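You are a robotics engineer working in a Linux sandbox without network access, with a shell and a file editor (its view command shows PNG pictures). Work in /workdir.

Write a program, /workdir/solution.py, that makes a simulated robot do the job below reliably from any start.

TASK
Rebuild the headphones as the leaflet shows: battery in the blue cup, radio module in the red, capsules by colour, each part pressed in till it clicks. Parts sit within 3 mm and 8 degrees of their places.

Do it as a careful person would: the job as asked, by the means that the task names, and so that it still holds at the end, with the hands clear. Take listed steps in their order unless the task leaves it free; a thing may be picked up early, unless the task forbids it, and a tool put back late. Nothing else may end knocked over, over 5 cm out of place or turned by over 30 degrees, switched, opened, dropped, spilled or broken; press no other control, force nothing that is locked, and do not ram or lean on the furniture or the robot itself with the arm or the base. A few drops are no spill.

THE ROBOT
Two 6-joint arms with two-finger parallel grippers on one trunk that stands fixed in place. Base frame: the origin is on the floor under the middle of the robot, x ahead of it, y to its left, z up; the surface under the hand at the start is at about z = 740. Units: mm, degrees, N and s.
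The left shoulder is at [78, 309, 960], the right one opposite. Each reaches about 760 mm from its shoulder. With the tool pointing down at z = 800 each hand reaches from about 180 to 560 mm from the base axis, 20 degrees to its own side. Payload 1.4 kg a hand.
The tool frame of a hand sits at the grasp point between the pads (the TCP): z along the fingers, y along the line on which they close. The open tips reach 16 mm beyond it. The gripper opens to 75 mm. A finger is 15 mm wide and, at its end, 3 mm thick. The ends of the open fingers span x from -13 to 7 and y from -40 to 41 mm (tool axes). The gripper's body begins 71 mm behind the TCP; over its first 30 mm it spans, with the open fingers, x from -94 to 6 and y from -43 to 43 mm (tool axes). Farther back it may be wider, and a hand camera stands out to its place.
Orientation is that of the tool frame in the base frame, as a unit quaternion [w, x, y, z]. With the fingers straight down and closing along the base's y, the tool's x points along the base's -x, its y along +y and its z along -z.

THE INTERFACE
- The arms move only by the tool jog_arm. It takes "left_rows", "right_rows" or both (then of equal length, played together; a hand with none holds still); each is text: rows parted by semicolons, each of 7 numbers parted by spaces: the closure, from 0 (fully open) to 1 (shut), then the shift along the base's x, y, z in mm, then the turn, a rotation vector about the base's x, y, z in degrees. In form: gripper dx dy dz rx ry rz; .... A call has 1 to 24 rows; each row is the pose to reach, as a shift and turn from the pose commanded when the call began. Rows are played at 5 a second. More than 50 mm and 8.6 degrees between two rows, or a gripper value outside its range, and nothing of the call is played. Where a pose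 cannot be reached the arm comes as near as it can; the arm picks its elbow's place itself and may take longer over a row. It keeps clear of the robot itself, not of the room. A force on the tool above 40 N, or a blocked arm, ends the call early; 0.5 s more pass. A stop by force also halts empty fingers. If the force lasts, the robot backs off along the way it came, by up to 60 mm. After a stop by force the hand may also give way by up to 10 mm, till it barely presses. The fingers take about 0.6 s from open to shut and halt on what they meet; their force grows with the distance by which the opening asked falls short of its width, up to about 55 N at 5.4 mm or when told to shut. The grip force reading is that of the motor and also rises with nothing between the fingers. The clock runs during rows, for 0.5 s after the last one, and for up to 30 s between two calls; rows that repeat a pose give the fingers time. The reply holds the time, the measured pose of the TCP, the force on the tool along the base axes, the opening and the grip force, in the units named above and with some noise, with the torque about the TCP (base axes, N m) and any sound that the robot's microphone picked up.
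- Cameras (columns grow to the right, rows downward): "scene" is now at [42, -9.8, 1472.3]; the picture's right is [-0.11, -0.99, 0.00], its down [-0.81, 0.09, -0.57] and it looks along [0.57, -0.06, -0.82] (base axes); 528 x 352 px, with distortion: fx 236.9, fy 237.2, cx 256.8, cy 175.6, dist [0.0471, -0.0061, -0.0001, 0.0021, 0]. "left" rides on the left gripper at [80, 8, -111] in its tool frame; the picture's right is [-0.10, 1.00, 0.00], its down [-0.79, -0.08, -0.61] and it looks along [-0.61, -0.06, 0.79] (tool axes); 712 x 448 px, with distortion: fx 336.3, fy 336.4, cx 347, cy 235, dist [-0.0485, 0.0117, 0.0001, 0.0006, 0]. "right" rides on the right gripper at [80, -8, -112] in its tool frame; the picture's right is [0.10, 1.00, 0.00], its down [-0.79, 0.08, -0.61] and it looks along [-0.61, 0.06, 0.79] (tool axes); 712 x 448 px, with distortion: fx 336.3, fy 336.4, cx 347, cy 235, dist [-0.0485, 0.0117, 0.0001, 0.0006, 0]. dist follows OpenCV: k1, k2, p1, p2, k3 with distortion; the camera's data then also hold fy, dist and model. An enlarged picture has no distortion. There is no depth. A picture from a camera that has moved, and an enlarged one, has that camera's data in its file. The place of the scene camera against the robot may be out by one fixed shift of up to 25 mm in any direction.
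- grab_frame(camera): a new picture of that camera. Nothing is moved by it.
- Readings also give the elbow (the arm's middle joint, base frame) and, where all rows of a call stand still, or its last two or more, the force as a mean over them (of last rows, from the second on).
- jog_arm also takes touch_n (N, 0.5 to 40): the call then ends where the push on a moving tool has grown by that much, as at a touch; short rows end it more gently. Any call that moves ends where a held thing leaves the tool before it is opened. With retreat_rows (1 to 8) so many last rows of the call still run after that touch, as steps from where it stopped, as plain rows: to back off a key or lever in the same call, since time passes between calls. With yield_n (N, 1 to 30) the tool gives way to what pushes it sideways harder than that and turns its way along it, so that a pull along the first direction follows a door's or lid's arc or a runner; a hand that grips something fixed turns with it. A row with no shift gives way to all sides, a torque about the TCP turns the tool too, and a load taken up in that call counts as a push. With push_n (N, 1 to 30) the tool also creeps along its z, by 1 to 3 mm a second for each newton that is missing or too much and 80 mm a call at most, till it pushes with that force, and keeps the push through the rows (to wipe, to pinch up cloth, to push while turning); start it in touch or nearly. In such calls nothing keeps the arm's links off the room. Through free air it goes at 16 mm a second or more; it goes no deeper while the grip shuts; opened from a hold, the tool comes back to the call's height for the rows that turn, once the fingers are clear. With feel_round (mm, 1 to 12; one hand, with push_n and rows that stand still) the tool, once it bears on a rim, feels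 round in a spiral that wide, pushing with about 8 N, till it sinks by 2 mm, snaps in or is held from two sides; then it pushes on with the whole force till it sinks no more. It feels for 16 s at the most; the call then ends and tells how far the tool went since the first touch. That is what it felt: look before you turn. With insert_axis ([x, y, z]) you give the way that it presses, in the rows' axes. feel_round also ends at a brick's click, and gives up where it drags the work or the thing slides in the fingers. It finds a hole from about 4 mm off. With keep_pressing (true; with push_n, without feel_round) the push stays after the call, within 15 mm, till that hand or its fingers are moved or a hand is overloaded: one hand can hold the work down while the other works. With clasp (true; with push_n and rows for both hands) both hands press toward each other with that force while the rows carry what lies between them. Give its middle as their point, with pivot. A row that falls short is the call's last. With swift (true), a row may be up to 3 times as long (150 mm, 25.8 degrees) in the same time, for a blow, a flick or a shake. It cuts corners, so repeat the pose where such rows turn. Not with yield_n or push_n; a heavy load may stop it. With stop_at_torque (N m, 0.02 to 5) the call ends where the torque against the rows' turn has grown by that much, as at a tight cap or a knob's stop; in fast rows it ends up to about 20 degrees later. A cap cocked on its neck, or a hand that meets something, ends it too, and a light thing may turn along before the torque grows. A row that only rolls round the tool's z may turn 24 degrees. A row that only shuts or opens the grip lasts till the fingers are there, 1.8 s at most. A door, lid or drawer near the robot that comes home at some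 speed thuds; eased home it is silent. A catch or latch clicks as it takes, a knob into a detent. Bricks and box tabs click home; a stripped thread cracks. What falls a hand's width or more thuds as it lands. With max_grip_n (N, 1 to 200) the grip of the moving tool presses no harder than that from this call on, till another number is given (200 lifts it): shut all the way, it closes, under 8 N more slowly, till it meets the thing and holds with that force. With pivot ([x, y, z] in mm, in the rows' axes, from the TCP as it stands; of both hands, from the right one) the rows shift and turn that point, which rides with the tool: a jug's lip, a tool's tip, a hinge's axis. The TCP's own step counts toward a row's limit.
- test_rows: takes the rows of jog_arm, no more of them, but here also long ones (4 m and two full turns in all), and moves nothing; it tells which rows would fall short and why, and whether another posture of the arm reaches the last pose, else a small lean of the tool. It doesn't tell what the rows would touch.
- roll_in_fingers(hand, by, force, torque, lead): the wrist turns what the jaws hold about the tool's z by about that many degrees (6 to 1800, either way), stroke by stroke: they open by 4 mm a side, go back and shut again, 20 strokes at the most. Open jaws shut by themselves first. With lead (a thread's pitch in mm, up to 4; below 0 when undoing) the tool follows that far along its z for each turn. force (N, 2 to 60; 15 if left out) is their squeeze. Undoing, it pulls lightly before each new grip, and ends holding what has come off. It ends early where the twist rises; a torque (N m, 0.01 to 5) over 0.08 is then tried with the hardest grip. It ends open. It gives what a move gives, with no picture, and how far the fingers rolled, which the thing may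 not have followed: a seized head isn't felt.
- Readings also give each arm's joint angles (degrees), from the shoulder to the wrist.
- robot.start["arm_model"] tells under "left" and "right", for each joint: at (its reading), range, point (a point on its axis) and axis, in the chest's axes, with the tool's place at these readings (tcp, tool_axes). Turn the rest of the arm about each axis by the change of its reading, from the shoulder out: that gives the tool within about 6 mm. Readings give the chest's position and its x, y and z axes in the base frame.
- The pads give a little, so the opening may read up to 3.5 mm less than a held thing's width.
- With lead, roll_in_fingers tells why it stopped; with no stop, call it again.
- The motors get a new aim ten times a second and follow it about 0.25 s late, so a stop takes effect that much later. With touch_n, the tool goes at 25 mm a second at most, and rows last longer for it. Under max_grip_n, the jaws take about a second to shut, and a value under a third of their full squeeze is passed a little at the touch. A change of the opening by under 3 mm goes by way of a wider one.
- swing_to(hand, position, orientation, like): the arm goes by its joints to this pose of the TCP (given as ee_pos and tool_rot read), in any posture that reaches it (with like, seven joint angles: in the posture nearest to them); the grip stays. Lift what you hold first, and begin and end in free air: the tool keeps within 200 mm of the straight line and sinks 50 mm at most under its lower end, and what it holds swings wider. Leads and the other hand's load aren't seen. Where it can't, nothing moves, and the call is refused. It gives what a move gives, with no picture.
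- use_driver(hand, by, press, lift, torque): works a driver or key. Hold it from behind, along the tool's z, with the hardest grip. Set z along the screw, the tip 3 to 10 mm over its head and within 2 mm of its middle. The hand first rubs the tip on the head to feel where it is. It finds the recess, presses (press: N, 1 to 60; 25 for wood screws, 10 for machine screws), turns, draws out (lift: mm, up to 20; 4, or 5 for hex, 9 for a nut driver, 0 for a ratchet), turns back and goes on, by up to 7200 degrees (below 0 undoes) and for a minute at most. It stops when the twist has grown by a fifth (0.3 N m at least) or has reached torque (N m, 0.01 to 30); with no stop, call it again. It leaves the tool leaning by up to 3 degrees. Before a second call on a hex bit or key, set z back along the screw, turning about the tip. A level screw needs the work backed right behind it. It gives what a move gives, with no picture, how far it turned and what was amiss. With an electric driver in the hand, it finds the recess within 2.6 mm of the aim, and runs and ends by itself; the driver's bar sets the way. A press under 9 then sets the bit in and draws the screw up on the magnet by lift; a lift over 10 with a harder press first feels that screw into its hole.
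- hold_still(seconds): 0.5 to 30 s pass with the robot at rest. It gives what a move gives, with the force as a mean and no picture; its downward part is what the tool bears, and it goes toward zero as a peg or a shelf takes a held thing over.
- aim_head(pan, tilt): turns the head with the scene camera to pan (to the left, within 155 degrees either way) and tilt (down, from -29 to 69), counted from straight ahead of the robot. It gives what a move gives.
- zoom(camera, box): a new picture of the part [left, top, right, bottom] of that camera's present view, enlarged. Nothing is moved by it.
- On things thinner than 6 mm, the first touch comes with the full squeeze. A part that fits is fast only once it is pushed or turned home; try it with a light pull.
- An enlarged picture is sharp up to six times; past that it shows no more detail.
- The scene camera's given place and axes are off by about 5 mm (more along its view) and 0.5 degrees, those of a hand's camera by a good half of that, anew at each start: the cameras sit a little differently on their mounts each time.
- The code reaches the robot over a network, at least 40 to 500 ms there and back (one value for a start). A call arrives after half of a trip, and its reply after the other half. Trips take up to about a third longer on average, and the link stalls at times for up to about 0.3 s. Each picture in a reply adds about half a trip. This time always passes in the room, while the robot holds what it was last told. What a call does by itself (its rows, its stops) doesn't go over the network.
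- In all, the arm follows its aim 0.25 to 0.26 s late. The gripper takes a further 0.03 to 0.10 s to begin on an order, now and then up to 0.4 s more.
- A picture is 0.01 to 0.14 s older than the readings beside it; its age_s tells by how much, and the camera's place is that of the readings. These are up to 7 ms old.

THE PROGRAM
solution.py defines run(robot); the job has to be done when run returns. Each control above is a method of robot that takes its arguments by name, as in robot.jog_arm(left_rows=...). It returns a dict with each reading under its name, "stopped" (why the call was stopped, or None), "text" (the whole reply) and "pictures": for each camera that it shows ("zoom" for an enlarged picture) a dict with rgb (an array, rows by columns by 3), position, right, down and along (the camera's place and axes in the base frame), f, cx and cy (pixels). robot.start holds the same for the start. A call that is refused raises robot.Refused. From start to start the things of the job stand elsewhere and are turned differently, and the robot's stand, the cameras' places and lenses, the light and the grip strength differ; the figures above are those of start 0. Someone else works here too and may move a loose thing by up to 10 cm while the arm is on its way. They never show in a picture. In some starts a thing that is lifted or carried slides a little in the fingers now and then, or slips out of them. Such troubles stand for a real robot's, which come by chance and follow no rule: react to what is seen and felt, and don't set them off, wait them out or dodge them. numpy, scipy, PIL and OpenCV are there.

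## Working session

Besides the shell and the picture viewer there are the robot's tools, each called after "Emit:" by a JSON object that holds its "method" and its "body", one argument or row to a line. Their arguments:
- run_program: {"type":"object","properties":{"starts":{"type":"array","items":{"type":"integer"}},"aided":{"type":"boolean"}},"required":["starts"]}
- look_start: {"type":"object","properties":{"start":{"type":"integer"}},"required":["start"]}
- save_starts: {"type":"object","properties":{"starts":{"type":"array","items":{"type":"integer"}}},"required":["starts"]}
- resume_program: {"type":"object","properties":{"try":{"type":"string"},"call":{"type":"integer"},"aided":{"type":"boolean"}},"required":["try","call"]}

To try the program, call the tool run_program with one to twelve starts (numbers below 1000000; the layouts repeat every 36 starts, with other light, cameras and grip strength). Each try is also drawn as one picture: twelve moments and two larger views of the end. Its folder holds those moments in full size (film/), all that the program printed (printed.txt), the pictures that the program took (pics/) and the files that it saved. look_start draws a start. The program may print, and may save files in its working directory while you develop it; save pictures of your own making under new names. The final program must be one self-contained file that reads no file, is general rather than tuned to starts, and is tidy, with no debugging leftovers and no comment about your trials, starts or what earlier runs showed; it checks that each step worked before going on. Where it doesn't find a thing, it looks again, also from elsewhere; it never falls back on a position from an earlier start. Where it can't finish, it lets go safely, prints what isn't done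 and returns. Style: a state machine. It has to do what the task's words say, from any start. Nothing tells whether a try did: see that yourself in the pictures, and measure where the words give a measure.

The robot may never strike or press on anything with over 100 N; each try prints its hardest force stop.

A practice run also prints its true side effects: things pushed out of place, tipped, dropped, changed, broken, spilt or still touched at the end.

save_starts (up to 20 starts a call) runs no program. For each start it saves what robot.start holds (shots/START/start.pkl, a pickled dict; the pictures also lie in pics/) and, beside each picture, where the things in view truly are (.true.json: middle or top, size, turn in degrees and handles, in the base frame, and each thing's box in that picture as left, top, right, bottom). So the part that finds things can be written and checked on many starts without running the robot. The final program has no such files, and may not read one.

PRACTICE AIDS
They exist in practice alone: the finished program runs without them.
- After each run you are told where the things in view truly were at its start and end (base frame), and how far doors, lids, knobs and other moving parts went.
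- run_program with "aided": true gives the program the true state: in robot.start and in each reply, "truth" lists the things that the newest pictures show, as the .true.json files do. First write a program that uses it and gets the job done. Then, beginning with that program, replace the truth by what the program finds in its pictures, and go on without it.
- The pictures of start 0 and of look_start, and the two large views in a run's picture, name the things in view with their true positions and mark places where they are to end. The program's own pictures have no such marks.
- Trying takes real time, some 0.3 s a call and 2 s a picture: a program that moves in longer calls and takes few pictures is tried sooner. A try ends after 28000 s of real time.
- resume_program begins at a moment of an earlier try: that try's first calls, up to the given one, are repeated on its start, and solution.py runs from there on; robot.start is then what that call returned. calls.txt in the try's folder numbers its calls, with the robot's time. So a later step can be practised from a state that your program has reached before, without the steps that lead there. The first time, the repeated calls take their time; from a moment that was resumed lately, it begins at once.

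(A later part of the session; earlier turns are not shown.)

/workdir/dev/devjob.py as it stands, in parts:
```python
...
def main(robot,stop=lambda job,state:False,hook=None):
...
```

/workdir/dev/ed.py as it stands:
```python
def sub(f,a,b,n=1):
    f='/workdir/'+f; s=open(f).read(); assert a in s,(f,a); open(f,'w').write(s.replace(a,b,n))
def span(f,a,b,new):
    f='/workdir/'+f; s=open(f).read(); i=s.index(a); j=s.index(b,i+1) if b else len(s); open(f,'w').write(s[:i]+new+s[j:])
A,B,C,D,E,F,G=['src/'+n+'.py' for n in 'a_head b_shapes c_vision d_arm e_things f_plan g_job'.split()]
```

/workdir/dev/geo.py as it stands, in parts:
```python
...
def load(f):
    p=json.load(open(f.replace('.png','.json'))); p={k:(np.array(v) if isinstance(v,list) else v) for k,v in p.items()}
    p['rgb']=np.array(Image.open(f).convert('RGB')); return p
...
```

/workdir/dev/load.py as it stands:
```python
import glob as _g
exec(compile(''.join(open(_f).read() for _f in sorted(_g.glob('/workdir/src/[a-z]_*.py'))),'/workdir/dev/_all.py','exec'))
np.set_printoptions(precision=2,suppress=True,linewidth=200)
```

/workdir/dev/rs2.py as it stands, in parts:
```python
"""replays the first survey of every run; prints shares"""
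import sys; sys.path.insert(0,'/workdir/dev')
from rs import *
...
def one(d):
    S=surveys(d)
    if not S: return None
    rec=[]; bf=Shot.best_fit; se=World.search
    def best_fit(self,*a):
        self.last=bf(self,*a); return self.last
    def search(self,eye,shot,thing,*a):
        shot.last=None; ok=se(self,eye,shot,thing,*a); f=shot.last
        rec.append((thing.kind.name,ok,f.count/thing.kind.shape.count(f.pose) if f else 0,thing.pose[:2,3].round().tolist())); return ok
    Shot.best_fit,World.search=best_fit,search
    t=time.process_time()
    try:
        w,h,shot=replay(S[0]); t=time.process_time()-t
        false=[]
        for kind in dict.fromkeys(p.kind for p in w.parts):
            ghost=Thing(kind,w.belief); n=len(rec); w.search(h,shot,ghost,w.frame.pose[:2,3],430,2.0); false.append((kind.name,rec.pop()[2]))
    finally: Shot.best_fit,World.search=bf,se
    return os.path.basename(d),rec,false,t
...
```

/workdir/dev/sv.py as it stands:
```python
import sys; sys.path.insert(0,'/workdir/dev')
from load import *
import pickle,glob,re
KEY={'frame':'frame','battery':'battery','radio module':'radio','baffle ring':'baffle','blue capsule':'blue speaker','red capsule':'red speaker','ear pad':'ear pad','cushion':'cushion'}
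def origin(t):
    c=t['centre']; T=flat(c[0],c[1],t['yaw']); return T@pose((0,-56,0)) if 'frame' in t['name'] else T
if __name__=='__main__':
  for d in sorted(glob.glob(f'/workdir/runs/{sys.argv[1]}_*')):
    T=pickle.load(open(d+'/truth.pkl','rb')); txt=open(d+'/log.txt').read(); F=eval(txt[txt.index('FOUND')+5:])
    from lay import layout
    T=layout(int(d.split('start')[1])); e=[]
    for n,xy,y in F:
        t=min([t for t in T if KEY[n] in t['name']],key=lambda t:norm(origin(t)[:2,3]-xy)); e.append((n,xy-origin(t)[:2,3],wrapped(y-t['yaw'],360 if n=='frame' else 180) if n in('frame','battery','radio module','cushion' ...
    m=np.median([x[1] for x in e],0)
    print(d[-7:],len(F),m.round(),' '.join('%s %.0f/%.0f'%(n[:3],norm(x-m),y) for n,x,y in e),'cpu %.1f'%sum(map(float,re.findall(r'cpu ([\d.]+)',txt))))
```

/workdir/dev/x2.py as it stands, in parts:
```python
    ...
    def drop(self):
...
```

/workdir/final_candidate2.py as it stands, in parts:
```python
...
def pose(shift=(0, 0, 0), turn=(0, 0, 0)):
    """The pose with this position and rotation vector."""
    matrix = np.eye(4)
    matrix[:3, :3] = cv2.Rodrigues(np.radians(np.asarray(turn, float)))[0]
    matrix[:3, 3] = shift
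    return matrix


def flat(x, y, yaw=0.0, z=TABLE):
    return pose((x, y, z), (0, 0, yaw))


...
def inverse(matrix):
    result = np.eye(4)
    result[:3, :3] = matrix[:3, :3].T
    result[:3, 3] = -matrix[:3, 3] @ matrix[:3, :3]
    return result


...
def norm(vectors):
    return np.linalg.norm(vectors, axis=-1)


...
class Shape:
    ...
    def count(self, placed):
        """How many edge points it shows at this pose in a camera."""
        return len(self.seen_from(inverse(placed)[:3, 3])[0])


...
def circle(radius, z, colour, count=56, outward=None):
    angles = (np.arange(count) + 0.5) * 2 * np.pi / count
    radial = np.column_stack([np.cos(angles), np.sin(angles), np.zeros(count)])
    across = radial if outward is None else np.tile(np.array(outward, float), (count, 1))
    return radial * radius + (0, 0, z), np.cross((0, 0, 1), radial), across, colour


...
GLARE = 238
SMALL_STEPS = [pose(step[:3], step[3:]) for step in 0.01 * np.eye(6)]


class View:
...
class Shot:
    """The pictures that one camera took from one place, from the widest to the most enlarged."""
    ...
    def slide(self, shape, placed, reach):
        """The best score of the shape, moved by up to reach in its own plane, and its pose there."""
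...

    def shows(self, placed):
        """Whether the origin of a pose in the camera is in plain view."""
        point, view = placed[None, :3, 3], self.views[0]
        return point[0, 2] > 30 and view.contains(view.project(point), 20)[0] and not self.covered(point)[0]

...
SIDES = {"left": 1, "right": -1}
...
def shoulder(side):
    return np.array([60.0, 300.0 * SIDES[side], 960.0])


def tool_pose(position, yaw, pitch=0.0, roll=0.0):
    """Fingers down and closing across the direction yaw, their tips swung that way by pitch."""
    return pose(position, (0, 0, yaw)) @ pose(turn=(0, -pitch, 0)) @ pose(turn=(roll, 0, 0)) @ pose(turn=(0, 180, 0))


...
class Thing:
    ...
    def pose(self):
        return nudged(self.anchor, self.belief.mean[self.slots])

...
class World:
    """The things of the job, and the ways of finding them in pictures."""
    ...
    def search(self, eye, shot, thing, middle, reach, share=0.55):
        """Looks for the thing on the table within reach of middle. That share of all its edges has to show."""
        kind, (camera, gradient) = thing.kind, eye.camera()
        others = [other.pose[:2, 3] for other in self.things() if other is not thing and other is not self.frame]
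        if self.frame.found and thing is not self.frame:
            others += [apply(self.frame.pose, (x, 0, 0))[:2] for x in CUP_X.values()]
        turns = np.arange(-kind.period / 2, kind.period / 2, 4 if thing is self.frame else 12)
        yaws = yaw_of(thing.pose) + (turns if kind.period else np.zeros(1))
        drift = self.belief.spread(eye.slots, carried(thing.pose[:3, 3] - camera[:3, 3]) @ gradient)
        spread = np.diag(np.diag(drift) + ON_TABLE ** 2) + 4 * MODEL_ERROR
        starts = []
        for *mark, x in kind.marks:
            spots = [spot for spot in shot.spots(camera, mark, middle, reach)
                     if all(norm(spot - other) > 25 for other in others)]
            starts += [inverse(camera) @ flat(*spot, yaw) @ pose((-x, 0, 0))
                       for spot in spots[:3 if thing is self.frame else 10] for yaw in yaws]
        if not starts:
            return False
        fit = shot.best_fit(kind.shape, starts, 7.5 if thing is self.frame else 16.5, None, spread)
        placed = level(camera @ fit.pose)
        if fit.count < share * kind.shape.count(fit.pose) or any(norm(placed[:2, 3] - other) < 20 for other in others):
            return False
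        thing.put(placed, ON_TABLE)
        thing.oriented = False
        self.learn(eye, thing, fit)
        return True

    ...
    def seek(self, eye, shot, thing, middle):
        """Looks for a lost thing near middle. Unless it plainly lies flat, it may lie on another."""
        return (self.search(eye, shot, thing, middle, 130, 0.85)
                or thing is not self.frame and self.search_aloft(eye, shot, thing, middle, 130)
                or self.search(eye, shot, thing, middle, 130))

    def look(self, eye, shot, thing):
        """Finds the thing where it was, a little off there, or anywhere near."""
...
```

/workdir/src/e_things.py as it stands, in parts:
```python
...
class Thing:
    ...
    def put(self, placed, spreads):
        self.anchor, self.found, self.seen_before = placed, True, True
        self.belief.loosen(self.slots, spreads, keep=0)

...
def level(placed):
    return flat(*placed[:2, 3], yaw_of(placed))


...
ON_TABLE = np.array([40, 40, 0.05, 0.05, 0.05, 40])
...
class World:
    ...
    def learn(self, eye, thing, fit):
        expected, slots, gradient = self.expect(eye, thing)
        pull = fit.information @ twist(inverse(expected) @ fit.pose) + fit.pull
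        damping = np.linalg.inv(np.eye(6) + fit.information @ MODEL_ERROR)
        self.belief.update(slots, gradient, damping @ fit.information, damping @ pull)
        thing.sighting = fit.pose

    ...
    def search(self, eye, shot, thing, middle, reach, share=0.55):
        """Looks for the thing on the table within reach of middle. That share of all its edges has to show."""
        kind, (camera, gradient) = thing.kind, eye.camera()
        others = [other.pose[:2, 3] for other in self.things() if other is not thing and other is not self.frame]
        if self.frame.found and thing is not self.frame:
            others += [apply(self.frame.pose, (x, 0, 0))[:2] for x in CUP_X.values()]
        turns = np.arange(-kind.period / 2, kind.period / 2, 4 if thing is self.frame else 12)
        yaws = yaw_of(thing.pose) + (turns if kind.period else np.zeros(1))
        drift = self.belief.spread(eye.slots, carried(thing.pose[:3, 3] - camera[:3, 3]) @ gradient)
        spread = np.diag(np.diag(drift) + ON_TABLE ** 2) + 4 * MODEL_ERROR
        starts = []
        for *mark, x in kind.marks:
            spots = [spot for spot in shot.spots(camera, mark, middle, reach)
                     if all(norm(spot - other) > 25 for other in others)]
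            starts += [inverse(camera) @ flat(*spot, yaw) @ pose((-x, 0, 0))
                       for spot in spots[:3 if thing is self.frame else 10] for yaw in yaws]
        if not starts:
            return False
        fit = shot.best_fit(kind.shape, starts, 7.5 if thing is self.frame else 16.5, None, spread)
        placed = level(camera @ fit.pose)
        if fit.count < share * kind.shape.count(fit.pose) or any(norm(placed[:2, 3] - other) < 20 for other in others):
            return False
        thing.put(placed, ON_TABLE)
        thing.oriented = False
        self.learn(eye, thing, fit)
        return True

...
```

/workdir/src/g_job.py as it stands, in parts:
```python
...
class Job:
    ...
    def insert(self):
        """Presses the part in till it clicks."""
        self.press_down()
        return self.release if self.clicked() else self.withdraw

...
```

```bash
cd /workdir/dev; cat > /tmp/e3.py <<'EOF'
import sys; sys.path.insert(0,'/workdir/dev')
from ed import *
sub(C,"SMALL_STEPS = [pose(step[:3], step[3:]) for step in 0.01 * np.eye(6)]\n",
"SMALL_STEPS = [pose(step[:3], step[3:]) for step in 0.01 * np.eye(6)]\nSIDE_STEPS = [pose(point) for radius in (3, 6) for point in circle(radius, 0, None, 8)[0]]\n")
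sub(C,"""    def shows(self, placed):
""","""    def best_place(self, shape, groups, reach, spread):
        \"\"\"The best fit from groups of starts, one group for each place.

        A glint on an edge can draw a fit aside, so middling fits are tried again from close by.
        \"\"\"
        def merit(fit):
            return fit.score + self.slide(shape, fit.pose, 0)[0] / 2

        fits = sorted((self.best_fit(shape, starts, reach, None, spread) for starts in groups), key=merit)[-3:]
        starts = [fit.pose @ step for fit in fits if 0.35 < fit.share < 0.8 for step in SIDE_STEPS]
        return max(fits + [self.fit(shape, start, start, spread) for start in starts], key=merit)

    def shows(self, placed):
""")
sub(E,"""        starts = []
        for *mark, x in kind.marks:
            spots = [spot for spot in shot.spots(camera, mark, middle, reach)
                     if all(norm(spot - other) > 25 for other in others)]
            starts += [inverse(camera) @ flat(*spot, yaw) @ pose((-x, 0, 0))
                       for spot in spots[:3 if thing is self.frame else 10] for yaw in yaws]
        if not starts:
            return False
        fit = shot.best_fit(kind.shape, starts, 7.5 if thing is self.frame else 16.5, None, spread)
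""","""        groups = []
        for *mark, x in kind.marks:
            spots = [spot for spot in shot.spots(camera, mark, middle, reach)
                     if within_reach(spot) and all(norm(spot - other) > 25 for other in others)]
            groups += [[inverse(camera) @ flat(*spot, yaw) @ pose((-x, 0, 0)) for yaw in yaws]
                       for spot in spots[:3 if thing is self.frame else 10]]
        if not groups:
            return False
        fit = shot.best_place(kind.shape, groups, 7.5 if thing is self.frame else 16.5, spread)
""")
sub(E,"""                or self.search(eye, shot, thing, middle, 130))
""","""                or self.search(eye, shot, thing, middle, 130)
                or self.search(eye, shot, thing, middle, 240, 0.7))
""")
sub(D,"""def tool_pose(position""","""def within_reach(spot):
    \"\"\"Whether a stretched arm gets as far as this spot of the table.\"\"\"
    return any(norm(spot - shoulder(side)[:2]) < 740 for side in SIDES)


def tool_pose(position""")
EOF
python3 /tmp/e3.py; cd ..; awk 'length>120 {print FILENAME": "FNR}' src/*.py
python3 - <<'EOF'
import re
s=open('/workdir/dev/rs2.py').read()
s=s.replace("bf=Shot.best_fit","bf=Shot.best_place").replace("Shot.best_fit,World.search","Shot.best_place,World.search")
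s=s.replace("""        for kind in dict.fromkeys(p.kind for p in w.parts):
            ghost""","""        for kind in []:
            ghost""")
open('/workdir/dev/rs2.py','w').write(s)
EOF
time OMP_NUM_THREADS=1 OPENBLAS_NUM_THREADS=1 timeout 570 python3 dev/rs2.py new
python3 - <<'EOF'
import pickle,numpy as np
A={r[0]:r for r in pickle.load(open('/workdir/dev/rs2_old.pkl','rb'))}; B={r[0]:r for r in pickle.load(open('/workdir/dev/rs2_new.pkl','rb'))}
for k in A:
    for x in B[k][1]:
        d=min(np.hypot(*np.subtract(x[3],y[3])) for y in A[k][1] if y[0]==x[0])
        if d>2.5 or not x[1]: print(k,x,[y for y in A[k][1] if y[0]==x[0]])
EOF
```

```text
80 surveys; cpu mean 7.7 max 8.7
frame         med 0.89 low 0.84/65 0.85/39 0.85/63 0.85/89 0.85/74 0.86/35 0.86/48 | false 
battery       med 0.88 low 0.60/40 0.61/113 0.61/4 0.61/76 0.61/94 0.62/50 0.69/43 | false 
radio module  med 0.82 low 0.62/111 0.67/35 0.71/46 0.72/54 0.72/78 0.74/47 0.74/67 | false 
baffle ring   med 1.00 low 0.98/40 0.98/69 0.99/74 0.99/83 0.99/65 0.99/38 0.99/47 | false 
blue capsule  med 0.97 low 0.78/4 0.80/33 0.80/76 0.85/2 0.87/40 0.88/62 0.89/50 | false 
red capsule   med 0.95 low 0.80/113 0.81/76 0.85/62 0.85/77 0.88/40 0.89/41 0.89/49 | false 
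ear pad       med 0.93 low 0.64/63 0.77/47 0.78/51 0.78/63 0.78/82 0.79/83 0.79/38 | false 
cushion       med 0.97 low 0.67/57 0.79/85 0.81/38 0.81/39 0.82/32 0.85/41 0.86/29 | false 
027_start49 ('ear pad', False, 0.9894736842105263, [500.0, 0.0]) [('ear pad', True, 0.9894736842105263, [683.0, 212.0]), ('ear pad', True, 0.968421052631579, [667.0, -185.0])]
029_start109 ('ear pad', False, 0.9583333333333334, [500.0, 0.0]) [('ear pad', True, 0.9583333333333334, [655.0, 170.0]), ('ear pad', True, 0.90625, [589.0, -254.0])]
036_start33 ('ear pad', False, 0.9894736842105263, [500.0, 0.0]) [('ear pad', True, 0.9791666666666666, [584.0, 303.0]), ('ear pad', True, 0.9591836734693877, [557.0, -112.0])]
035_start35 ('ear pad', False, 0.90625, [500.0, 0.0]) [('ear pad', True, 0.8736842105263158, [584.0, 274.0]), ('ear pad', True, 0.8541666666666666, [621.0, -239.0])]
037_start63 ('ear pad', True, 0.6382978723404256, [687.0, -305.0]) [('ear pad', True, 0.7604166666666666, [660.0, 137.0]), ('ear pad', False, 0.40425531914893614, [500.0, 0.0])]
037_start64 ('cushion', True, 0.9861111111111112, [323.0, -14.0]) [('cushion', False, 0.4861111111111111, [500.0, 0.0])]
real	5m53.926s
user	10m8.614s
sys	0m10.235s
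```

```bash
cd /workdir; cat dev/devjob.py; cat dev/drop.py; cat solution.py | head -3
```

```text
"""dev-only runner: logs states and compares with truth"""
import sys; sys.path.insert(0,'/workdir/dev')
import load, devlog, pickle, time, traceback
from load import *
from sv import KEY,origin
def tr(L,name): return [t for t in L.truth if KEY[name] in t['name'] or (name=='frame' and t['name'].endswith('headphones'))]
def main(robot,stop=lambda job,state:False,hook=None):
    L=devlog.install(vars(load),robot); job=Job(L); L.job=job
    sh=Job.see_held
    def see_held(self,shot,*a):
        old=self.held; ok=sh(self,shot,*a); f=shot.last
        L.p('    held',ok>.45,'share %.2f n %d'%(f.share,f.count),'change',gap(old,self.held).round(1),'vs nominal',gap(inverse(self.move.hold),self.held).round(1))
        if a[0] is SLID: L.p('    NOTE slid',gap(old,self.held).round(1))
        L.draw(shot,self.move.thing.kind.shape,f.pose,(255,0,255))
        L.recs.append((L.n,'held '+self.move.thing.kind.name,f.pose,list(shot.covers),f.share))
        return ok
    Job.see_held=see_held
    tv=Arm.travel
    def travel(self,target,*a):
        ok=tv(self,target,*a); L.p('    ' +('travel' if ok else 'NOTE travel failed'),gap(self.tool,target).round(1)); return ok
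    Arm.travel=travel
    la=World.look_around
    def look_around(self,*a):
        L.quiet=True; m=la(self,*a); L.quiet=False
        if m: L.p('    NOTE neighbour moved')
        return m
    World.look_around=look_around
    mm=Arm.measure_mount
    def measure_mount(self,shot):
        ok=mm(self,shot); L.p('    mount',ok,gap(self.given_mount,self.mount).round(2)); return ok
    Arm.measure_mount=measure_mount
    pl=Arm.play; job.pressing=False
    def play(self,*a,**k):
        r=pl(self,*a,**k)
        if job.pressing: L.p('        rest',gap(self.tool,job.target).round(1),'lag',gap(self.aim,self.read)[:3].round(1))
        return r
    Arm.play=play
    pd=Job.press_down
    def press_down(self):
        job.pressing=True; pd(self); job.pressing=False
    Job.press_down=press_down
    if hook: hook(L,job)
    state=job.set_up; t0=time.time()
    try:
        while state and not stop(job,state):
            m=job.move
            L.p('STATE',state.__name__,'real %.0f'%(time.time()-t0),*((m.side,m.thing.kind.name,m.width,'pitch %.0f'%(np.degrees(np.arccos(-m.hold[2,2]))*(1 if m.hold[2,0]<=1e-6 else -1)),m.step and m.step.cup,'' if m.step else gap(m.thing.pose,m.goal).round()) if state.__name__=='approach' else ()))
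            name=state.__name__; state=state()
            if name in('inspect',):
                L.p('    CLICKED',job.clicked(),'off [0.1 0 0 0 0 0]')
                F=[t for t in L.truth if 'frame' in t['name'] or t['name'].endswith('headphones')]
                for t in L.truth:
                    if F and (KEY[job.move.thing.kind.name] in t['name'] or t is F[0]) and any(k in t['name'] for k in list(KEY.values())+['headphones']) and norm(np.subtract(t['centre'],F[0]['centre']))<125:
                        L.p('    TRUTH',t['name'],t['centre'],t.get('yaw'),t.get('tilt'),t.get('foot_top_z'),apply(inverse(origin(F[0])),t['centre']).round(1))
    except Exception:
        L.p(traceback.format_exc()); print(traceback.format_exc()[-600:])
    pickle.dump(L.recs,open('recs.pkl','wb'))
    L.p('END real %.0f cpu %.0f'%(time.time()-t0,time.process_time()-L.t0))
"""dev-only: lets held parts go on their way, to practise the recovery"""
import numpy as np, random, zlib
def make(kinds,prob=1.0,most=6,late=0.5,seed=0):
    def hook(L,job):
        import load
        rnd=random.Random(zlib.crc32(repr(L.start['left_ee_pos']).encode())+seed); call=job.link.call; st={'armed':False,'seen':set(),'n':0}
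        carry=job.carry
        def carry2():
            m=job.move; key=id(m.step)
            st['armed']=m.step is not None and key not in st['seen'] and any(k in m.thing.kind.name for k in kinds) and st['n']<most
            if st['armed']: st['seen'].add(key); st['armed']=rnd.random()<prob
            r=carry(); st['armed']=False; return r
        carry2.__name__='carry'; job.carry=carry2
        def call2(control,**k):
            if control=='jog_arm' and st['armed']:
                (name,text),=k.items(); rows=[r.split() for r in text.split(';')]; P=np.array(rows,float)[:,1:3]
                if len(rows)>6 and np.linalg.norm(P[-1])>40:
                    st['armed']=False; st['n']+=1; want=rnd.uniform(*late); i=int(np.argmin(abs(np.linalg.norm(P-P[-1],axis=1)-want)+1e-3*np.arange(len(P))))
                    op='%.3f'%(1-(job.move.width+8)/75); i=min(i,19); rows+= [rows[-1]]*2
                    new=rows[:i]+[[op]+r[1:] for r in rows[i:i+2]]+[['1']+rows[i+1][1:]]*3
                    L.p('    NOTE DROP',job.move.thing.kind.name,'%.0f before the seat'%want)
                    r=call(control,**{name:';'.join(' '.join(x) for x in new)}); r['stopped']='dropped'; st['report']=job.move.thing.kind.name; return r
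            r=call(control,**k)
            if control=='grab_frame' and st.get('report'):
                from sv import KEY
                ts=[t for t in L.truth if KEY[st['report']] in t['name']]; p=job.move.thing.pose[:3,3]
                if ts:
                    t=min(ts,key=lambda t:np.linalg.norm(t['centre']-p)); L.p('    NOTE lies',t['centre'],'tilt',t.get('tilt')); st['report']=None
            return r
        job.link.call=call2
    return hook
"""Rebuilds the cordless headphones in the order of the leaflet.

The things are found by fitting their outlines to the pictures, and one filter learns from these
```

```bash
cd /workdir/dev; cat > /tmp/e4.py <<'EOF'
import sys; sys.path.insert(0,'/workdir/dev')
from ed import *
span(C,"    def best_place(","    def shows(","""    def ranked_fits(self, shape, groups, reach, spread):
        \"\"\"Fits from groups of starts, one group for each place, best first.

        A glint on an edge can draw a fit aside, so middling fits are tried again from close by.
        \"\"\"
        def demerit(fit):
            return -fit.score - self.slide(shape, fit.pose, 0)[0] / 2

        fits = sorted((self.best_fit(shape, starts, reach, None, spread) for starts in groups), key=demerit)
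        starts = [fit.pose @ step for fit in fits[:4] if 0.35 < fit.share < 0.8 for step in SIDE_STEPS]
        return sorted(fits + [self.fit(shape, start, start, spread) for start in starts], key=demerit)

""")
span(E,"        if not groups:\n","        thing.oriented = False\n","""        fits = [fit for fit in shot.ranked_fits(kind.shape, groups, 7.5 if thing is self.frame else 16.5, spread)
                if all(norm((camera @ fit.pose)[:2, 3] - other) > 20 for other in others)]
        if not fits or fits[0].count < share * kind.shape.count(fits[0].pose):
            return False
        thing.put(level(camera @ fits[0].pose), ON_TABLE)
""")
sub(E,"""        thing.oriented = False
        self.learn(eye, thing, fit)
""","""        thing.oriented = False
        self.learn(eye, thing, fits[0])
""")
EOF
python3 /tmp/e4.py; cd ..; awk 'length>120 {print FILENAME": "FNR}' src/*.py; sed -n '/def search(self/,/def search_aloft/p' src/e_things.py
python3 - <<'EOF'
s=open('/workdir/dev/rs2.py').read()
s=s.replace("bf=Shot.best_place","bf=World.learn").replace("Shot.best_place,World.search","World.learn,World.search")
s=s.replace("        self.last=bf(self,*a); return self.last","        self.last=a[2]; bf(self,*a)").replace("shot.last=None; ok=se(self,eye,shot,thing,*a); f=shot.last","self.last=None; ok=se(self,eye,shot,thing,*a); f=self.last")
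open('/workdir/dev/rs2.py','w').write(s)
EOF
time OMP_NUM_THREADS=1 OPENBLAS_NUM_THREADS=1 timeout 570 python3 dev/rs2.py new
cat > dev/rs5.py <<'EOF'
import pickle,numpy as np
A={r[0]:r for r in pickle.load(open('/workdir/dev/rs2_old.pkl','rb'))}; B={r[0]:r for r in pickle.load(open('/workdir/dev/rs2_new.pkl','rb'))}
for k in A:
    for x in B.get(k,A[k])[1]:
        d=min(np.hypot(*np.subtract(x[3],y[3])) for y in A[k][1] if y[0]==x[0])
        if d>2.5 or not x[1]: print(k,x,[y for y in A[k][1] if y[0]==x[0]])
EOF
python3 dev/rs5.py
```

```text
    def search(self, eye, shot, thing, middle, reach, share=0.55):
        """Looks for the thing on the table within reach of middle. That share of all its edges has to show."""
        kind, (camera, gradient) = thing.kind, eye.camera()
        others = [other.pose[:2, 3] for other in self.things() if other is not thing and other is not self.frame]
        if self.frame.found and thing is not self.frame:
            others += [apply(self.frame.pose, (x, 0, 0))[:2] for x in CUP_X.values()]
        turns = np.arange(-kind.period / 2, kind.period / 2, 4 if thing is self.frame else 12)
        yaws = yaw_of(thing.pose) + (turns if kind.period else np.zeros(1))
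        drift = self.belief.spread(eye.slots, carried(thing.pose[:3, 3] - camera[:3, 3]) @ gradient)
        spread = np.diag(np.diag(drift) + ON_TABLE ** 2) + 4 * MODEL_ERROR
        groups = []
        for *mark, x in kind.marks:
            spots = [spot for spot in shot.spots(camera, mark, middle, reach)
                     if within_reach(spot) and all(norm(spot - other) > 25 for other in others)]
            groups += [[inverse(camera) @ flat(*spot, yaw) @ pose((-x, 0, 0)) for yaw in yaws]
                       for spot in spots[:3 if thing is self.frame else 10]]
        fits = [fit for fit in shot.ranked_fits(kind.shape, groups, 7.5 if thing is self.frame else 16.5, spread)
                if all(norm((camera @ fit.pose)[:2, 3] - other) > 20 for other in others)]
        if not fits or fits[0].count < share * kind.shape.count(fits[0].pose):
            return False
        thing.put(level(camera @ fits[0].pose), ON_TABLE)
        thing.oriented = False
        self.learn(eye, thing, fits[0])
        return True

    def search_aloft(self, eye, shot, part, middle, reach):
80 surveys; cpu mean 7.8 max 9.4
frame         med 0.89 low 0.84/65 0.85/39 0.85/63 0.85/89 0.85/74 0.86/35 0.86/48 | false 
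battery       med 0.88 low 0.60/40 0.61/113 0.61/4 0.61/76 0.61/94 0.62/50 0.69/43 | false 
radio module  med 0.82 low 0.62/111 0.67/35 0.71/46 0.72/54 0.72/78 0.74/47 0.74/67 | false 
baffle ring   med 1.00 low 0.98/40 0.98/69 0.99/74 0.99/83 0.99/65 0.99/38 0.99/47 | false 
blue capsule  med 0.97 low 0.78/4 0.80/33 0.80/76 0.85/2 0.87/40 0.88/62 0.89/50 | false 
red capsule   med 0.95 low 0.80/113 0.81/76 0.85/62 0.85/77 0.88/40 0.89/41 0.89/49 | false 
ear pad       med 0.93 low 0.64/63 0.77/47 0.78/51 0.78/63 0.78/82 0.79/83 0.79/38 | false 
cushion       med 0.97 low 0.67/57 0.79/85 0.81/38 0.81/39 0.82/32 0.85/41 0.86/29 | false 
037_start63 ('ear pad', True, 0.6382978723404256, [687.0, -305.0]) [('ear pad', True, 0.7604166666666666, [660.0, 137.0]), ('ear pad', False, 0.40425531914893614, [500.0, 0.0])]
037_start64 ('cushion', True, 0.9861111111111112, [323.0, -14.0]) [('cushion', False, 0.4861111111111111, [500.0, 0.0])]
real	5m35.068s
user	10m17.182s
sys	0m8.340s
```

```bash
cd /workdir; rm -rf src_bak9; cp -r src src_bak9; cat > dev/blind.py <<'EOF'
"""dev-only: hides the outermost parts from the scene camera, to practise the hands' search"""
import numpy as np
def make(n,then=None):
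    def hook(L,job):
        import load
        sv=load.World.survey; st={'blind':None}
        def survey(self,eye,shot):
            seen={id(p):p.found for p in self.parts}
            sv(self,eye,shot)
            if st['blind'] is None:
                mid=np.mean([p.pose[:2,3] for p in self.parts if p.found],0)
                far=sorted([p for p in self.parts if p.found],key=lambda p:-np.linalg.norm(p.pose[:2,3]-mid))
                st['blind']=[far[0]]+[p for p in far if p.kind is not far[0].kind][:n-1]
                L.p('    NOTE blind',[(p.kind.name,p.pose[:2,3].round()) for p in st['blind']])
            st['blind']=[p for p in st['blind'] if not seen.get(id(p),True)]
            for p in st['blind']:
                p.put(load.flat(500,0),np.zeros(6)); p.found=p.seen_before=False
        load.World.survey=survey
        if then: then(L,job)
    return hook
EOF
cat > solution.py <<'F'
import sys; sys.path.insert(0,'/workdir/dev')
import devjob, drop, blind
def run(robot): devjob.main(robot,hook=blind.make(2,drop.make(['ring','pad','capsule','battery','radio','cushion'],prob=0.35,most=3,late=(45,130),seed=3)))
F
```

```text
(no output)
```

Emit:
{"method": "run_program", "body": {
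  "starts": [63,64,52,30,49,57],
  "aided": true
}}

```text
start 63: the program ran to its end; ended at 1844 s after 868 calls; force stops 0; side effects: none; picture: runs/038_start63/film.png
truly, at the start (base frame, mm): bare headphone frame middle [568.0, -96.0, 753.0], turned -8.0 degrees; headphone battery middle [512.0, 119.0, 746.0], turned -126.0 degrees; radio module middle [401.0, -186.0, 746.0], turned 110.0 degrees; baffle ring middle [513.0, 207.0, 748.0], turned 98.0 degrees; blue speaker capsule middle [399.0, 215.0, 748.0], turned -74.0 degrees; ear pad middle [662.0, 152.0, 753.0], turned 111.0 degrees; baffle ring middle [540.0, -280.0, 748.0], turned 25.0 degrees; red speaker capsule middle [407.0, -263.0, 748.0], turned -101.0 degrees; ear pad middle [689.0, -291.0, 753.0], turned 147.0 degrees; headband cushion middle [419.0, -70.0, 753.0], turned -86.0 degrees; brown carton right bottom flap middle [460.0, 610.0, 744.0], turned to -0.0 degrees (shut 90.0, open 0.0); blue tape gun middle [564.0, 399.0, 769.0], turned 10.0 degrees; brown carton back bottom flap middle [456.0, 640.0, 751.0], turned to 0.0 degrees (shut 90.0, open 0.0); wheelhouse middle [530.0, -495.0, 755.0], turned -105.0 degrees; brown carton back wall middle [540.0, 640.0, 751.0], turned to 178.0 degrees (shut 90.0, open 0.0)
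truly, at the end (base frame, mm): bare headphone frame middle [544.0, 17.0, 753.0], turned -138.0 degrees; headphone battery middle [553.0, 101.0, 751.0], turned 41.0 degrees; radio module middle [460.0, 16.0, 751.0], turned 42.0 degrees; baffle ring middle [460.0, 16.0, 769.0], turned 141.0 degrees; blue speaker capsule middle [399.0, 215.0, 748.0], turned -74.0 degrees; ear pad middle [662.0, 152.0, 753.0], turned 111.0 degrees; baffle ring middle [553.0, 101.0, 769.0], turned -73.0 degrees; red speaker capsule middle [407.0, -263.0, 748.0], turned -101.0 degrees; ear pad middle [689.0, -291.0, 753.0], turned 147.0 degrees; headband cushion middle [419.0, -70.0, 753.0], turned -86.0 degrees; brown carton back bottom flap middle [456.0, 640.0, 751.0], turned to 0.0 degrees (shut 90.0, open 0.0); wheelhouse middle [530.0, -495.0, 755.0], turned -105.0 degrees; brown carton right wall middle [540.0, 610.0, 744.0], turned to 2.0 degrees (shut 90.0, open 0.0); wheelhouse roof middle [545.0, -422.0, 751.0], turned -70.0 degrees; brown carton back wall middle [540.0, 640.0, 751.0], turned to 178.0 degrees (shut 90.0, open 0.0); brown carton front bottom flap middle [456.0, 780.0, 742.0], turned to 0.0 degrees (shut 90.0, open 0.0)
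truly, parts that move: brown carton right bottom flap turns from 90 (shut) to 0 (open) degrees: -0 at the start, -0 to -0 on the way, -0 at the end; brown carton back bottom flap turns from 90 (shut) to 0 (open) degrees: 0 at the start, 0 to 0 on the way, 0 at the end; brown carton back wall turns from 90 (shut) to 0 (open) degrees: 178 at the start, 178 to 178 on the way, 178 at the end; brown carton front bottom flap turns from 90 (shut) to 0 (open) degrees: 0 at the start, 0 to 0 on the way, 0 at the end; brown carton right wall turns from 90 (shut) to 0 (open) degrees: 2 at the start, 2 to 2 on the way, 2 at the end; brown carton left bottom flap turns from 90 (shut) to 0 (open) degrees: 0 at the start, 0 to 0 on the way, 0 at the end; brown carton back top flap turns from 90 (shut) to 0 (open) degrees: 0 at the start, 0 to 0 on the way, 0 at the end; brown carton right top flap turns from 90 (shut) to 0 (open) degrees: -0 at the start, -0 to -0 on the way, -0 at the end
Not done: blue capsule (blue), red capsule (red), ear pad (blue), ear pad (red), cushion (band)

start 64: the program ran to its end; ended at 1123 s after 565 calls; force stops 0; side effects: none; picture: runs/038_start64/film.png
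truly, at the start (base frame, mm): bare headphone frame middle [538.0, 14.0, 753.0], turned -178.0 degrees; headphone battery middle [365.0, 86.0, 746.0], turned 64.0 degrees; radio module middle [297.0, -85.0, 746.0], turned 89.0 degrees; baffle ring middle [440.0, 188.0, 748.0], turned -10.0 degrees; blue speaker capsule middle [338.0, 220.0, 748.0], turned 128.0 degrees; ear pad middle [582.0, 230.0, 753.0], turned -42.0 degrees; baffle ring middle [450.0, -181.0, 748.0], turned 172.0 degrees; red speaker capsule middle [342.0, -190.0, 748.0], turned -89.0 degrees; ear pad middle [580.0, -161.0, 753.0], turned -81.0 degrees; headband cushion middle [325.0, -7.0, 753.0], turned 135.0 degrees; wheelhouse roof middle [445.0, -372.0, 751.0], turned -70.0 degrees; blue tape gun middle [464.0, 449.0, 769.0], turned 10.0 degrees; brown carton right bottom flap middle [360.0, 660.0, 744.0], turned to -0.0 degrees (shut 90.0, open 0.0); brown carton back bottom flap middle [356.0, 690.0, 751.0], turned to 0.0 degrees (shut 90.0, open 0.0); wheelhouse middle [430.0, -445.0, 755.0], turned -105.0 degrees; brown carton right wall middle [440.0, 660.0, 744.0], turned to 2.0 degrees (shut 90.0, open 0.0)
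truly, at the end (base frame, mm): bare headphone frame middle [493.0, -5.0, 753.0], turned -113.0 degrees; baffle ring middle [467.0, 75.0, 769.0], turned -139.0 degrees; blue speaker capsule middle [467.0, 75.0, 778.0], turned 154.0 degrees; ear pad middle [467.0, 75.0, 788.0], turned -98.0 degrees; baffle ring middle [417.0, -40.0, 769.0], turned 141.0 degrees; red speaker capsule middle [417.0, -40.0, 778.0], turned -136.0 degrees; ear pad middle [417.0, -40.0, 788.0], turned -12.0 degrees; headband cushion middle [482.0, 11.0, 776.0], turned 169.0 degrees; brown carton back bottom flap middle [356.0, 690.0, 751.0], turned to 0.0 degrees (shut 90.0, open 0.0); wheelhouse middle [430.0, -445.0, 755.0], turned -105.0 degrees; blue tape gun middle [464.0, 449.0, 769.0], turned 10.0 degrees; brown carton back wall middle [440.0, 690.0, 751.0], turned to 178.0 degrees (shut 90.0, open 0.0); wheelhouse roof middle [445.0, -372.0, 751.0], turned -70.0 degrees; model sea base middle [472.0, -670.0, 756.0], turned -90.0 degrees; brown carton back top flap middle [524.0, 690.0, 751.0], turned to 0.0 degrees (shut 90.0, open 0.0); brown carton front bottom flap middle [356.0, 830.0, 742.0], turned to 0.0 degrees (shut 90.0, open 0.0)
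truly, parts that move: brown carton right bottom flap turns from 90 (shut) to 0 (open) degrees: -0 at the start, -0 to -0 on the way, -0 at the end; brown carton back bottom flap turns from 90 (shut) to 0 (open) degrees: 0 at the start, 0 to 0 on the way, 0 at the end; brown carton right wall turns from 90 (shut) to 0 (open) degrees: 2 at the start, 2 to 2 on the way, 2 at the end; brown carton back wall turns from 90 (shut) to 0 (open) degrees: 178 at the start, 178 to 178 on the way, 178 at the end; brown carton back top flap turns from 90 (shut) to 0 (open) degrees: 0 at the start, 0 to 0 on the way, 0 at the end; brown carton front bottom flap turns from 90 (shut) to 0 (open) degrees: 0 at the start, 0 to 0 on the way, 0 at the end; brown carton left wall turns from 90 (shut) to 0 (open) degrees: 2 at the start, 2 to 2 on the way, 2 at the end
Not done: cushion (band)

start 52: the program ran to its end; ended at 1264 s after 742 calls; force stops 0; side effects: none; picture: runs/038_start52/film.png
truly, at the start (base frame, mm): bare headphone frame middle [560.0, 85.0, 753.0], turned 164.0 degrees; headphone battery middle [354.0, 130.0, 746.0], turned 15.0 degrees; radio module middle [379.0, -34.0, 746.0], turned 28.0 degrees; baffle ring middle [494.0, 293.0, 748.0], turned 70.0 degrees; blue speaker capsule middle [361.0, 289.0, 748.0], turned 39.0 degrees; ear pad middle [625.0, 316.0, 753.0], turned -2.0 degrees; baffle ring middle [481.0, -126.0, 748.0], turned -36.0 degrees; red speaker capsule middle [312.0, -88.0, 748.0], turned 30.0 degrees; ear pad middle [620.0, -127.0, 753.0], turned -57.0 degrees; headband cushion middle [349.0, 69.0, 753.0], turned 173.0 degrees; wheelhouse roof middle [495.0, -322.0, 751.0], turned -70.0 degrees; wheelhouse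 middle [480.0, -395.0, 755.0], turned -105.0 degrees; deckhouse middle [625.0, -365.0, 755.0], turned -28.0 degrees
truly, at the end (base frame, mm): 
truly, parts that move: brown carton back bottom flap turns from 90 (shut) to 0 (open) degrees: 0 at the start, 0 to 0 on the way, 0 at the end; brown carton back wall turns from 90 (shut) to 0 (open) degrees: 178 at the start, 178 to 178 on the way, 178 at the end; brown carton right top flap turns from 90 (shut) to 0 (open) degrees: -0 at the start, -0 to -0 on the way, -0 at the end; brown carton right bottom flap turns from 90 (shut) to 0 (open) degrees: -0 at the start, -0 to -0 on the way, -0 at the end; brown carton right wall turns from 90 (shut) to 0 (open) degrees: 2 at the start, 2 to 2 on the way, 2 at the end; brown carton back top flap turns from 90 (shut) to 0 (open) degrees: 0 at the start, 0 to 0 on the way, 0 at the end
Not done: radio module (red), baffle ring (blue), baffle ring (red), blue capsule (blue), red capsule (red), ear pad (blue), ear pad (red), cushion (band)

start 30: the program ran to its end; ended at 623 s after 405 calls; force stops 0; side effects: none; picture: runs/038_start30/film.png
truly, at the start (base frame, mm): bare headphone frame middle [592.0, 115.0, 753.0], turned -85.0 degrees; headphone battery middle [327.0, 273.0, 746.0], turned -136.0 degrees; radio module middle [341.0, -92.0, 746.0], turned -49.0 degrees; baffle ring middle [417.0, 234.0, 748.0], turned -79.0 degrees; blue speaker capsule middle [365.0, 342.0, 748.0], turned -115.0 degrees; ear pad middle [664.0, 376.0, 753.0], turned -155.0 degrees; baffle ring middle [505.0, -63.0, 748.0], turned 178.0 degrees; red speaker capsule middle [422.0, 7.0, 748.0], turned -94.0 degrees; ear pad middle [625.0,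 -111.0, 753.0], turned -89.0 degrees; headband cushion middle [483.0, 368.0, 753.0], turned 45.0 degrees; wheelhouse roof middle [495.0, -272.0, 751.0], turned -70.0 degrees; wheelhouse middle [480.0, -345.0, 755.0], turned -105.0 degrees; deckhouse middle [625.0, -315.0, 755.0], turned -28.0 degrees; blue tape gun middle [514.0, 549.0, 769.0], turned 10.0 degrees
truly, at the end (base frame, mm): bare headphone frame middle [505.0, 177.0, 753.0], turned -1.0 degrees; baffle ring middle [441.0, 122.0, 769.0], turned 24.0 degrees; blue speaker capsule middle [441.0, 122.0, 778.0], turned 86.0 degrees; ear pad middle [441.0, 122.0, 788.0], turned -71.0 degrees; baffle ring middle [567.0, 120.0, 769.0], turned -101.0 degrees; red speaker capsule middle [567.0, 120.0, 778.0], turned -17.0 degrees; ear pad middle [567.0, 120.0, 788.0], turned 6.0 degrees; headband cushion middle [506.0, 266.0, 756.0], turned -1.0 degrees; model sea base middle [522.0, -570.0, 756.0], turned -90.0 degrees; blue tape gun middle [514.0, 549.0, 769.0], turned 10.0 degrees; wheelhouse middle [480.0, -345.0, 755.0], turned -105.0 degrees; brown carton back bottom flap middle [406.0, 790.0, 751.0], turned to 0.0 degrees (shut 90.0, open 0.0); wheelhouse roof middle [495.0, -272.0, 751.0], turned -70.0 degrees; brown carton back wall middle [490.0, 790.0, 751.0], turned to 178.0 degrees (shut 90.0, open 0.0)
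truly, parts that move: brown carton right wall turns from 90 (shut) to 0 (open) degrees: 2 at the start, 2 to 2 on the way, 2 at the end; brown carton back wall turns from 90 (shut) to 0 (open) degrees: 178 at the start, 178 to 178 on the way, 178 at the end; brown carton back bottom flap turns from 90 (shut) to 0 (open) degrees: 0 at the start, 0 to 0 on the way, 0 at the end; brown carton right bottom flap turns from 90 (shut) to 0 (open) degrees: -0 at the start, -0 to -0 on the way, -0 at the end; brown carton back top flap turns from 90 (shut) to 0 (open) degrees: 0 at the start, 0 to 0 on the way, 0 at the end
The headphones are rebuilt.

start 49: the program ran to its end; ended at 1244 s after 651 calls; force stops 0; side effects: none; picture: runs/038_start49/film.png
truly, at the start (base frame, mm): bare headphone frame middle [620.0, -2.0, 753.0], turned -89.0 degrees; headphone battery middle [474.0, 103.0, 746.0], turned -174.0 degrees; radio module middle [384.0, -174.0, 746.0], turned 18.0 degrees; baffle ring middle [483.0, 252.0, 748.0], turned 130.0 degrees; blue speaker capsule middle [394.0, 68.0, 748.0], turned 127.0 degrees; ear pad middle [680.0, 210.0, 753.0], turned -107.0 degrees; baffle ring middle [509.0, -203.0, 748.0], turned -72.0 degrees; red speaker capsule middle [398.0, -238.0, 748.0], turned -113.0 degrees; ear pad middle [664.0, -188.0, 753.0], turned 108.0 degrees; headband cushion middle [456.0, 5.0, 753.0], turned 86.0 degrees; blue tape gun middle [564.0, 449.0, 769.0], turned 10.0 degrees; brown carton right bottom flap middle [460.0, 660.0, 744.0], turned to -0.0 degrees (shut 90.0, open 0.0); brown carton back bottom flap middle [456.0, 690.0, 751.0], turned to 0.0 degrees (shut 90.0, open 0.0); wheelhouse roof middle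 [545.0, -372.0, 751.0], turned -70.0 degrees; brown carton back wall middle [540.0, 690.0, 751.0], turned to 178.0 degrees (shut 90.0, open 0.0); wheelhouse middle [530.0, -445.0, 755.0], turned -105.0 degrees
truly, at the end (base frame, mm): bare headphone frame middle [624.0, -4.0, 753.0], turned -89.0 degrees; baffle ring middle [566.0, 58.0, 769.0], turned 70.0 degrees; blue speaker capsule middle [496.0, 36.0, 748.0], turned 147.0 degrees; ear pad middle [680.0, 210.0, 753.0], turned -107.0 degrees; baffle ring middle [569.0, -68.0, 769.0], turned -42.0 degrees; red speaker capsule middle [398.0, -238.0, 748.0], turned -113.0 degrees; ear pad middle [664.0, -188.0, 753.0], turned 108.0 degrees; headband cushion middle [456.0, 4.0, 753.0], turned 85.0 degrees; brown carton back bottom flap middle [456.0, 690.0, 751.0], turned to 0.0 degrees (shut 90.0, open 0.0); wheelhouse middle [530.0, -445.0, 755.0], turned -105.0 degrees; blue tape gun middle [564.0, 449.0, 769.0], turned 10.0 degrees; wheelhouse roof middle [545.0, -372.0, 751.0], turned -70.0 degrees; brown carton back wall middle [540.0, 690.0, 751.0], turned to 178.0 degrees (shut 90.0, open 0.0); model sea base middle [572.0, -670.0, 756.0], turned -90.0 degrees; brown carton left bottom flap middle [460.0, 860.0, 748.0], turned to 0.0 degrees (shut 90.0, open 0.0)
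truly, parts that move: brown carton right bottom flap turns from 90 (shut) to 0 (open) degrees: -0 at the start, -0 to -0 on the way, -0 at the end; brown carton back bottom flap turns from 90 (shut) to 0 (open) degrees: 0 at the start, 0 to 0 on the way, 0 at the end; brown carton back wall turns from 90 (shut) to 0 (open) degrees: 178 at the start, 178 to 178 on the way, 178 at the end; brown carton front bottom flap turns from 90 (shut) to 0 (open) degrees: 0 at the start, 0 to 0 on the way, 0 at the end; brown carton right wall turns from 90 (shut) to 0 (open) degrees: 2 at the start, 2 to 2 on the way, 2 at the end; brown carton left bottom flap turns from 90 (shut) to 0 (open) degrees: 0 at the start, 0 to 0 on the way, 0 at the end; brown carton back top flap turns from 90 (shut) to 0 (open) degrees: 0 at the start, 0 to 0 on the way, 0 at the end
Not done: blue capsule (blue), red capsule (red), ear pad (blue), ear pad (red), cushion (band)

start 57: the program ran to its end; ended at 768 s after 508 calls; force stops 0; side effects: none; picture: runs/038_start57/film.png
truly, at the start (base frame, mm): bare headphone frame middle [577.0, -79.0, 753.0], turned -88.0 degrees; headphone battery middle [565.0, 64.0, 746.0], turned -151.0 degrees; radio module middle [456.0, -283.0, 746.0], turned -152.0 degrees; baffle ring middle [473.0, 104.0, 748.0], turned -9.0 degrees; blue speaker capsule middle [357.0, 79.0, 748.0], turned -121.0 degrees; ear pad middle [611.0, 161.0, 753.0], turned -33.0 degrees; baffle ring middle [359.0, -50.0, 748.0], turned 150.0 degrees; red speaker capsule middle [347.0, -265.0, 748.0], turned -45.0 degrees; ear pad middle [558.0, -265.0, 753.0], turned 175.0 degrees; headband cushion middle [335.0, -179.0, 753.0], turned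 -98.0 degrees; brown carton right bottom flap middle [410.0, 560.0, 744.0], turned to -0.0 degrees (shut 90.0, open 0.0); brown carton back bottom flap middle [406.0, 590.0, 751.0], turned to 0.0 degrees (shut 90.0, open 0.0); blue tape gun middle [514.0, 349.0, 769.0], turned 10.0 degrees; brown carton right wall middle [490.0, 560.0, 744.0], turned to 2.0 degrees (shut 90.0, open 0.0); brown carton back wall middle [490.0, 590.0, 751.0], turned to 178.0 degrees (shut 90.0, open 0.0); wheelhouse roof middle [495.0, -472.0, 751.0], turned -70.0 degrees
truly, at the end (base frame, mm): bare headphone frame middle [511.0, -161.0, 753.0], turned 178.0 degrees; baffle ring middle [576.0, -108.0, 769.0], turned -41.0 degrees; blue speaker capsule middle [576.0, -108.0, 778.0], turned 78.0 degrees; ear pad middle [576.0, -108.0, 788.0], turned -131.0 degrees; baffle ring middle [450.0, -102.0, 769.0], turned 155.0 degrees; red speaker capsule middle [450.0, -102.0, 778.0], turned -77.0 degrees; ear pad middle [450.0, -102.0, 788.0], turned 100.0 degrees; headband cushion middle [507.0, -249.0, 756.0], turned 177.0 degrees; brown carton back bottom flap middle [406.0, 590.0, 751.0], turned to 0.0 degrees (shut 90.0, open 0.0); wheelhouse middle [480.0, -545.0, 755.0], turned -105.0 degrees; brown carton back wall middle [490.0, 590.0, 751.0], turned to 178.0 degrees (shut 90.0, open 0.0); wheelhouse roof middle [495.0, -472.0, 751.0], turned -70.0 degrees; brown carton front bottom flap middle [406.0, 730.0, 742.0], turned to 0.0 degrees (shut 90.0, open 0.0); brown carton left bottom flap middle [410.0, 760.0, 748.0], turned to 0.0 degrees (shut 90.0, open 0.0); blue tape gun middle [514.0, 349.0, 769.0], turned 10.0 degrees; brown carton back top flap middle [574.0, 590.0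, 751.0], turned to 0.0 degrees (shut 90.0, open 0.0)
truly, parts that move: brown carton right bottom flap turns from 90 (shut) to 0 (open) degrees: -0 at the start, -0 to -0 on the way, -0 at the end; brown carton back bottom flap turns from 90 (shut) to 0 (open) degrees: 0 at the start, 0 to 0 on the way, 0 at the end; brown carton right wall turns from 90 (shut) to 0 (open) degrees: 2 at the start, 2 to 2 on the way, 2 at the end; brown carton back wall turns from 90 (shut) to 0 (open) degrees: 178 at the start, 178 to 178 on the way, 178 at the end; brown carton front bottom flap turns from 90 (shut) to 0 (open) degrees: 0 at the start, 0 to 0 on the way, 0 at the end; brown carton left bottom flap turns from 90 (shut) to 0 (open) degrees: 0 at the start, 0 to 0 on the way, 0 at the end; brown carton right top flap turns from 90 (shut) to 0 (open) degrees: -0 at the start, -0 to -0 on the way, -0 at the end; brown carton back top flap turns from 90 (shut) to 0 (open) degrees: 0 at the start, 0 to 0 on the way, 0 at the end
The headphones are rebuilt.
```

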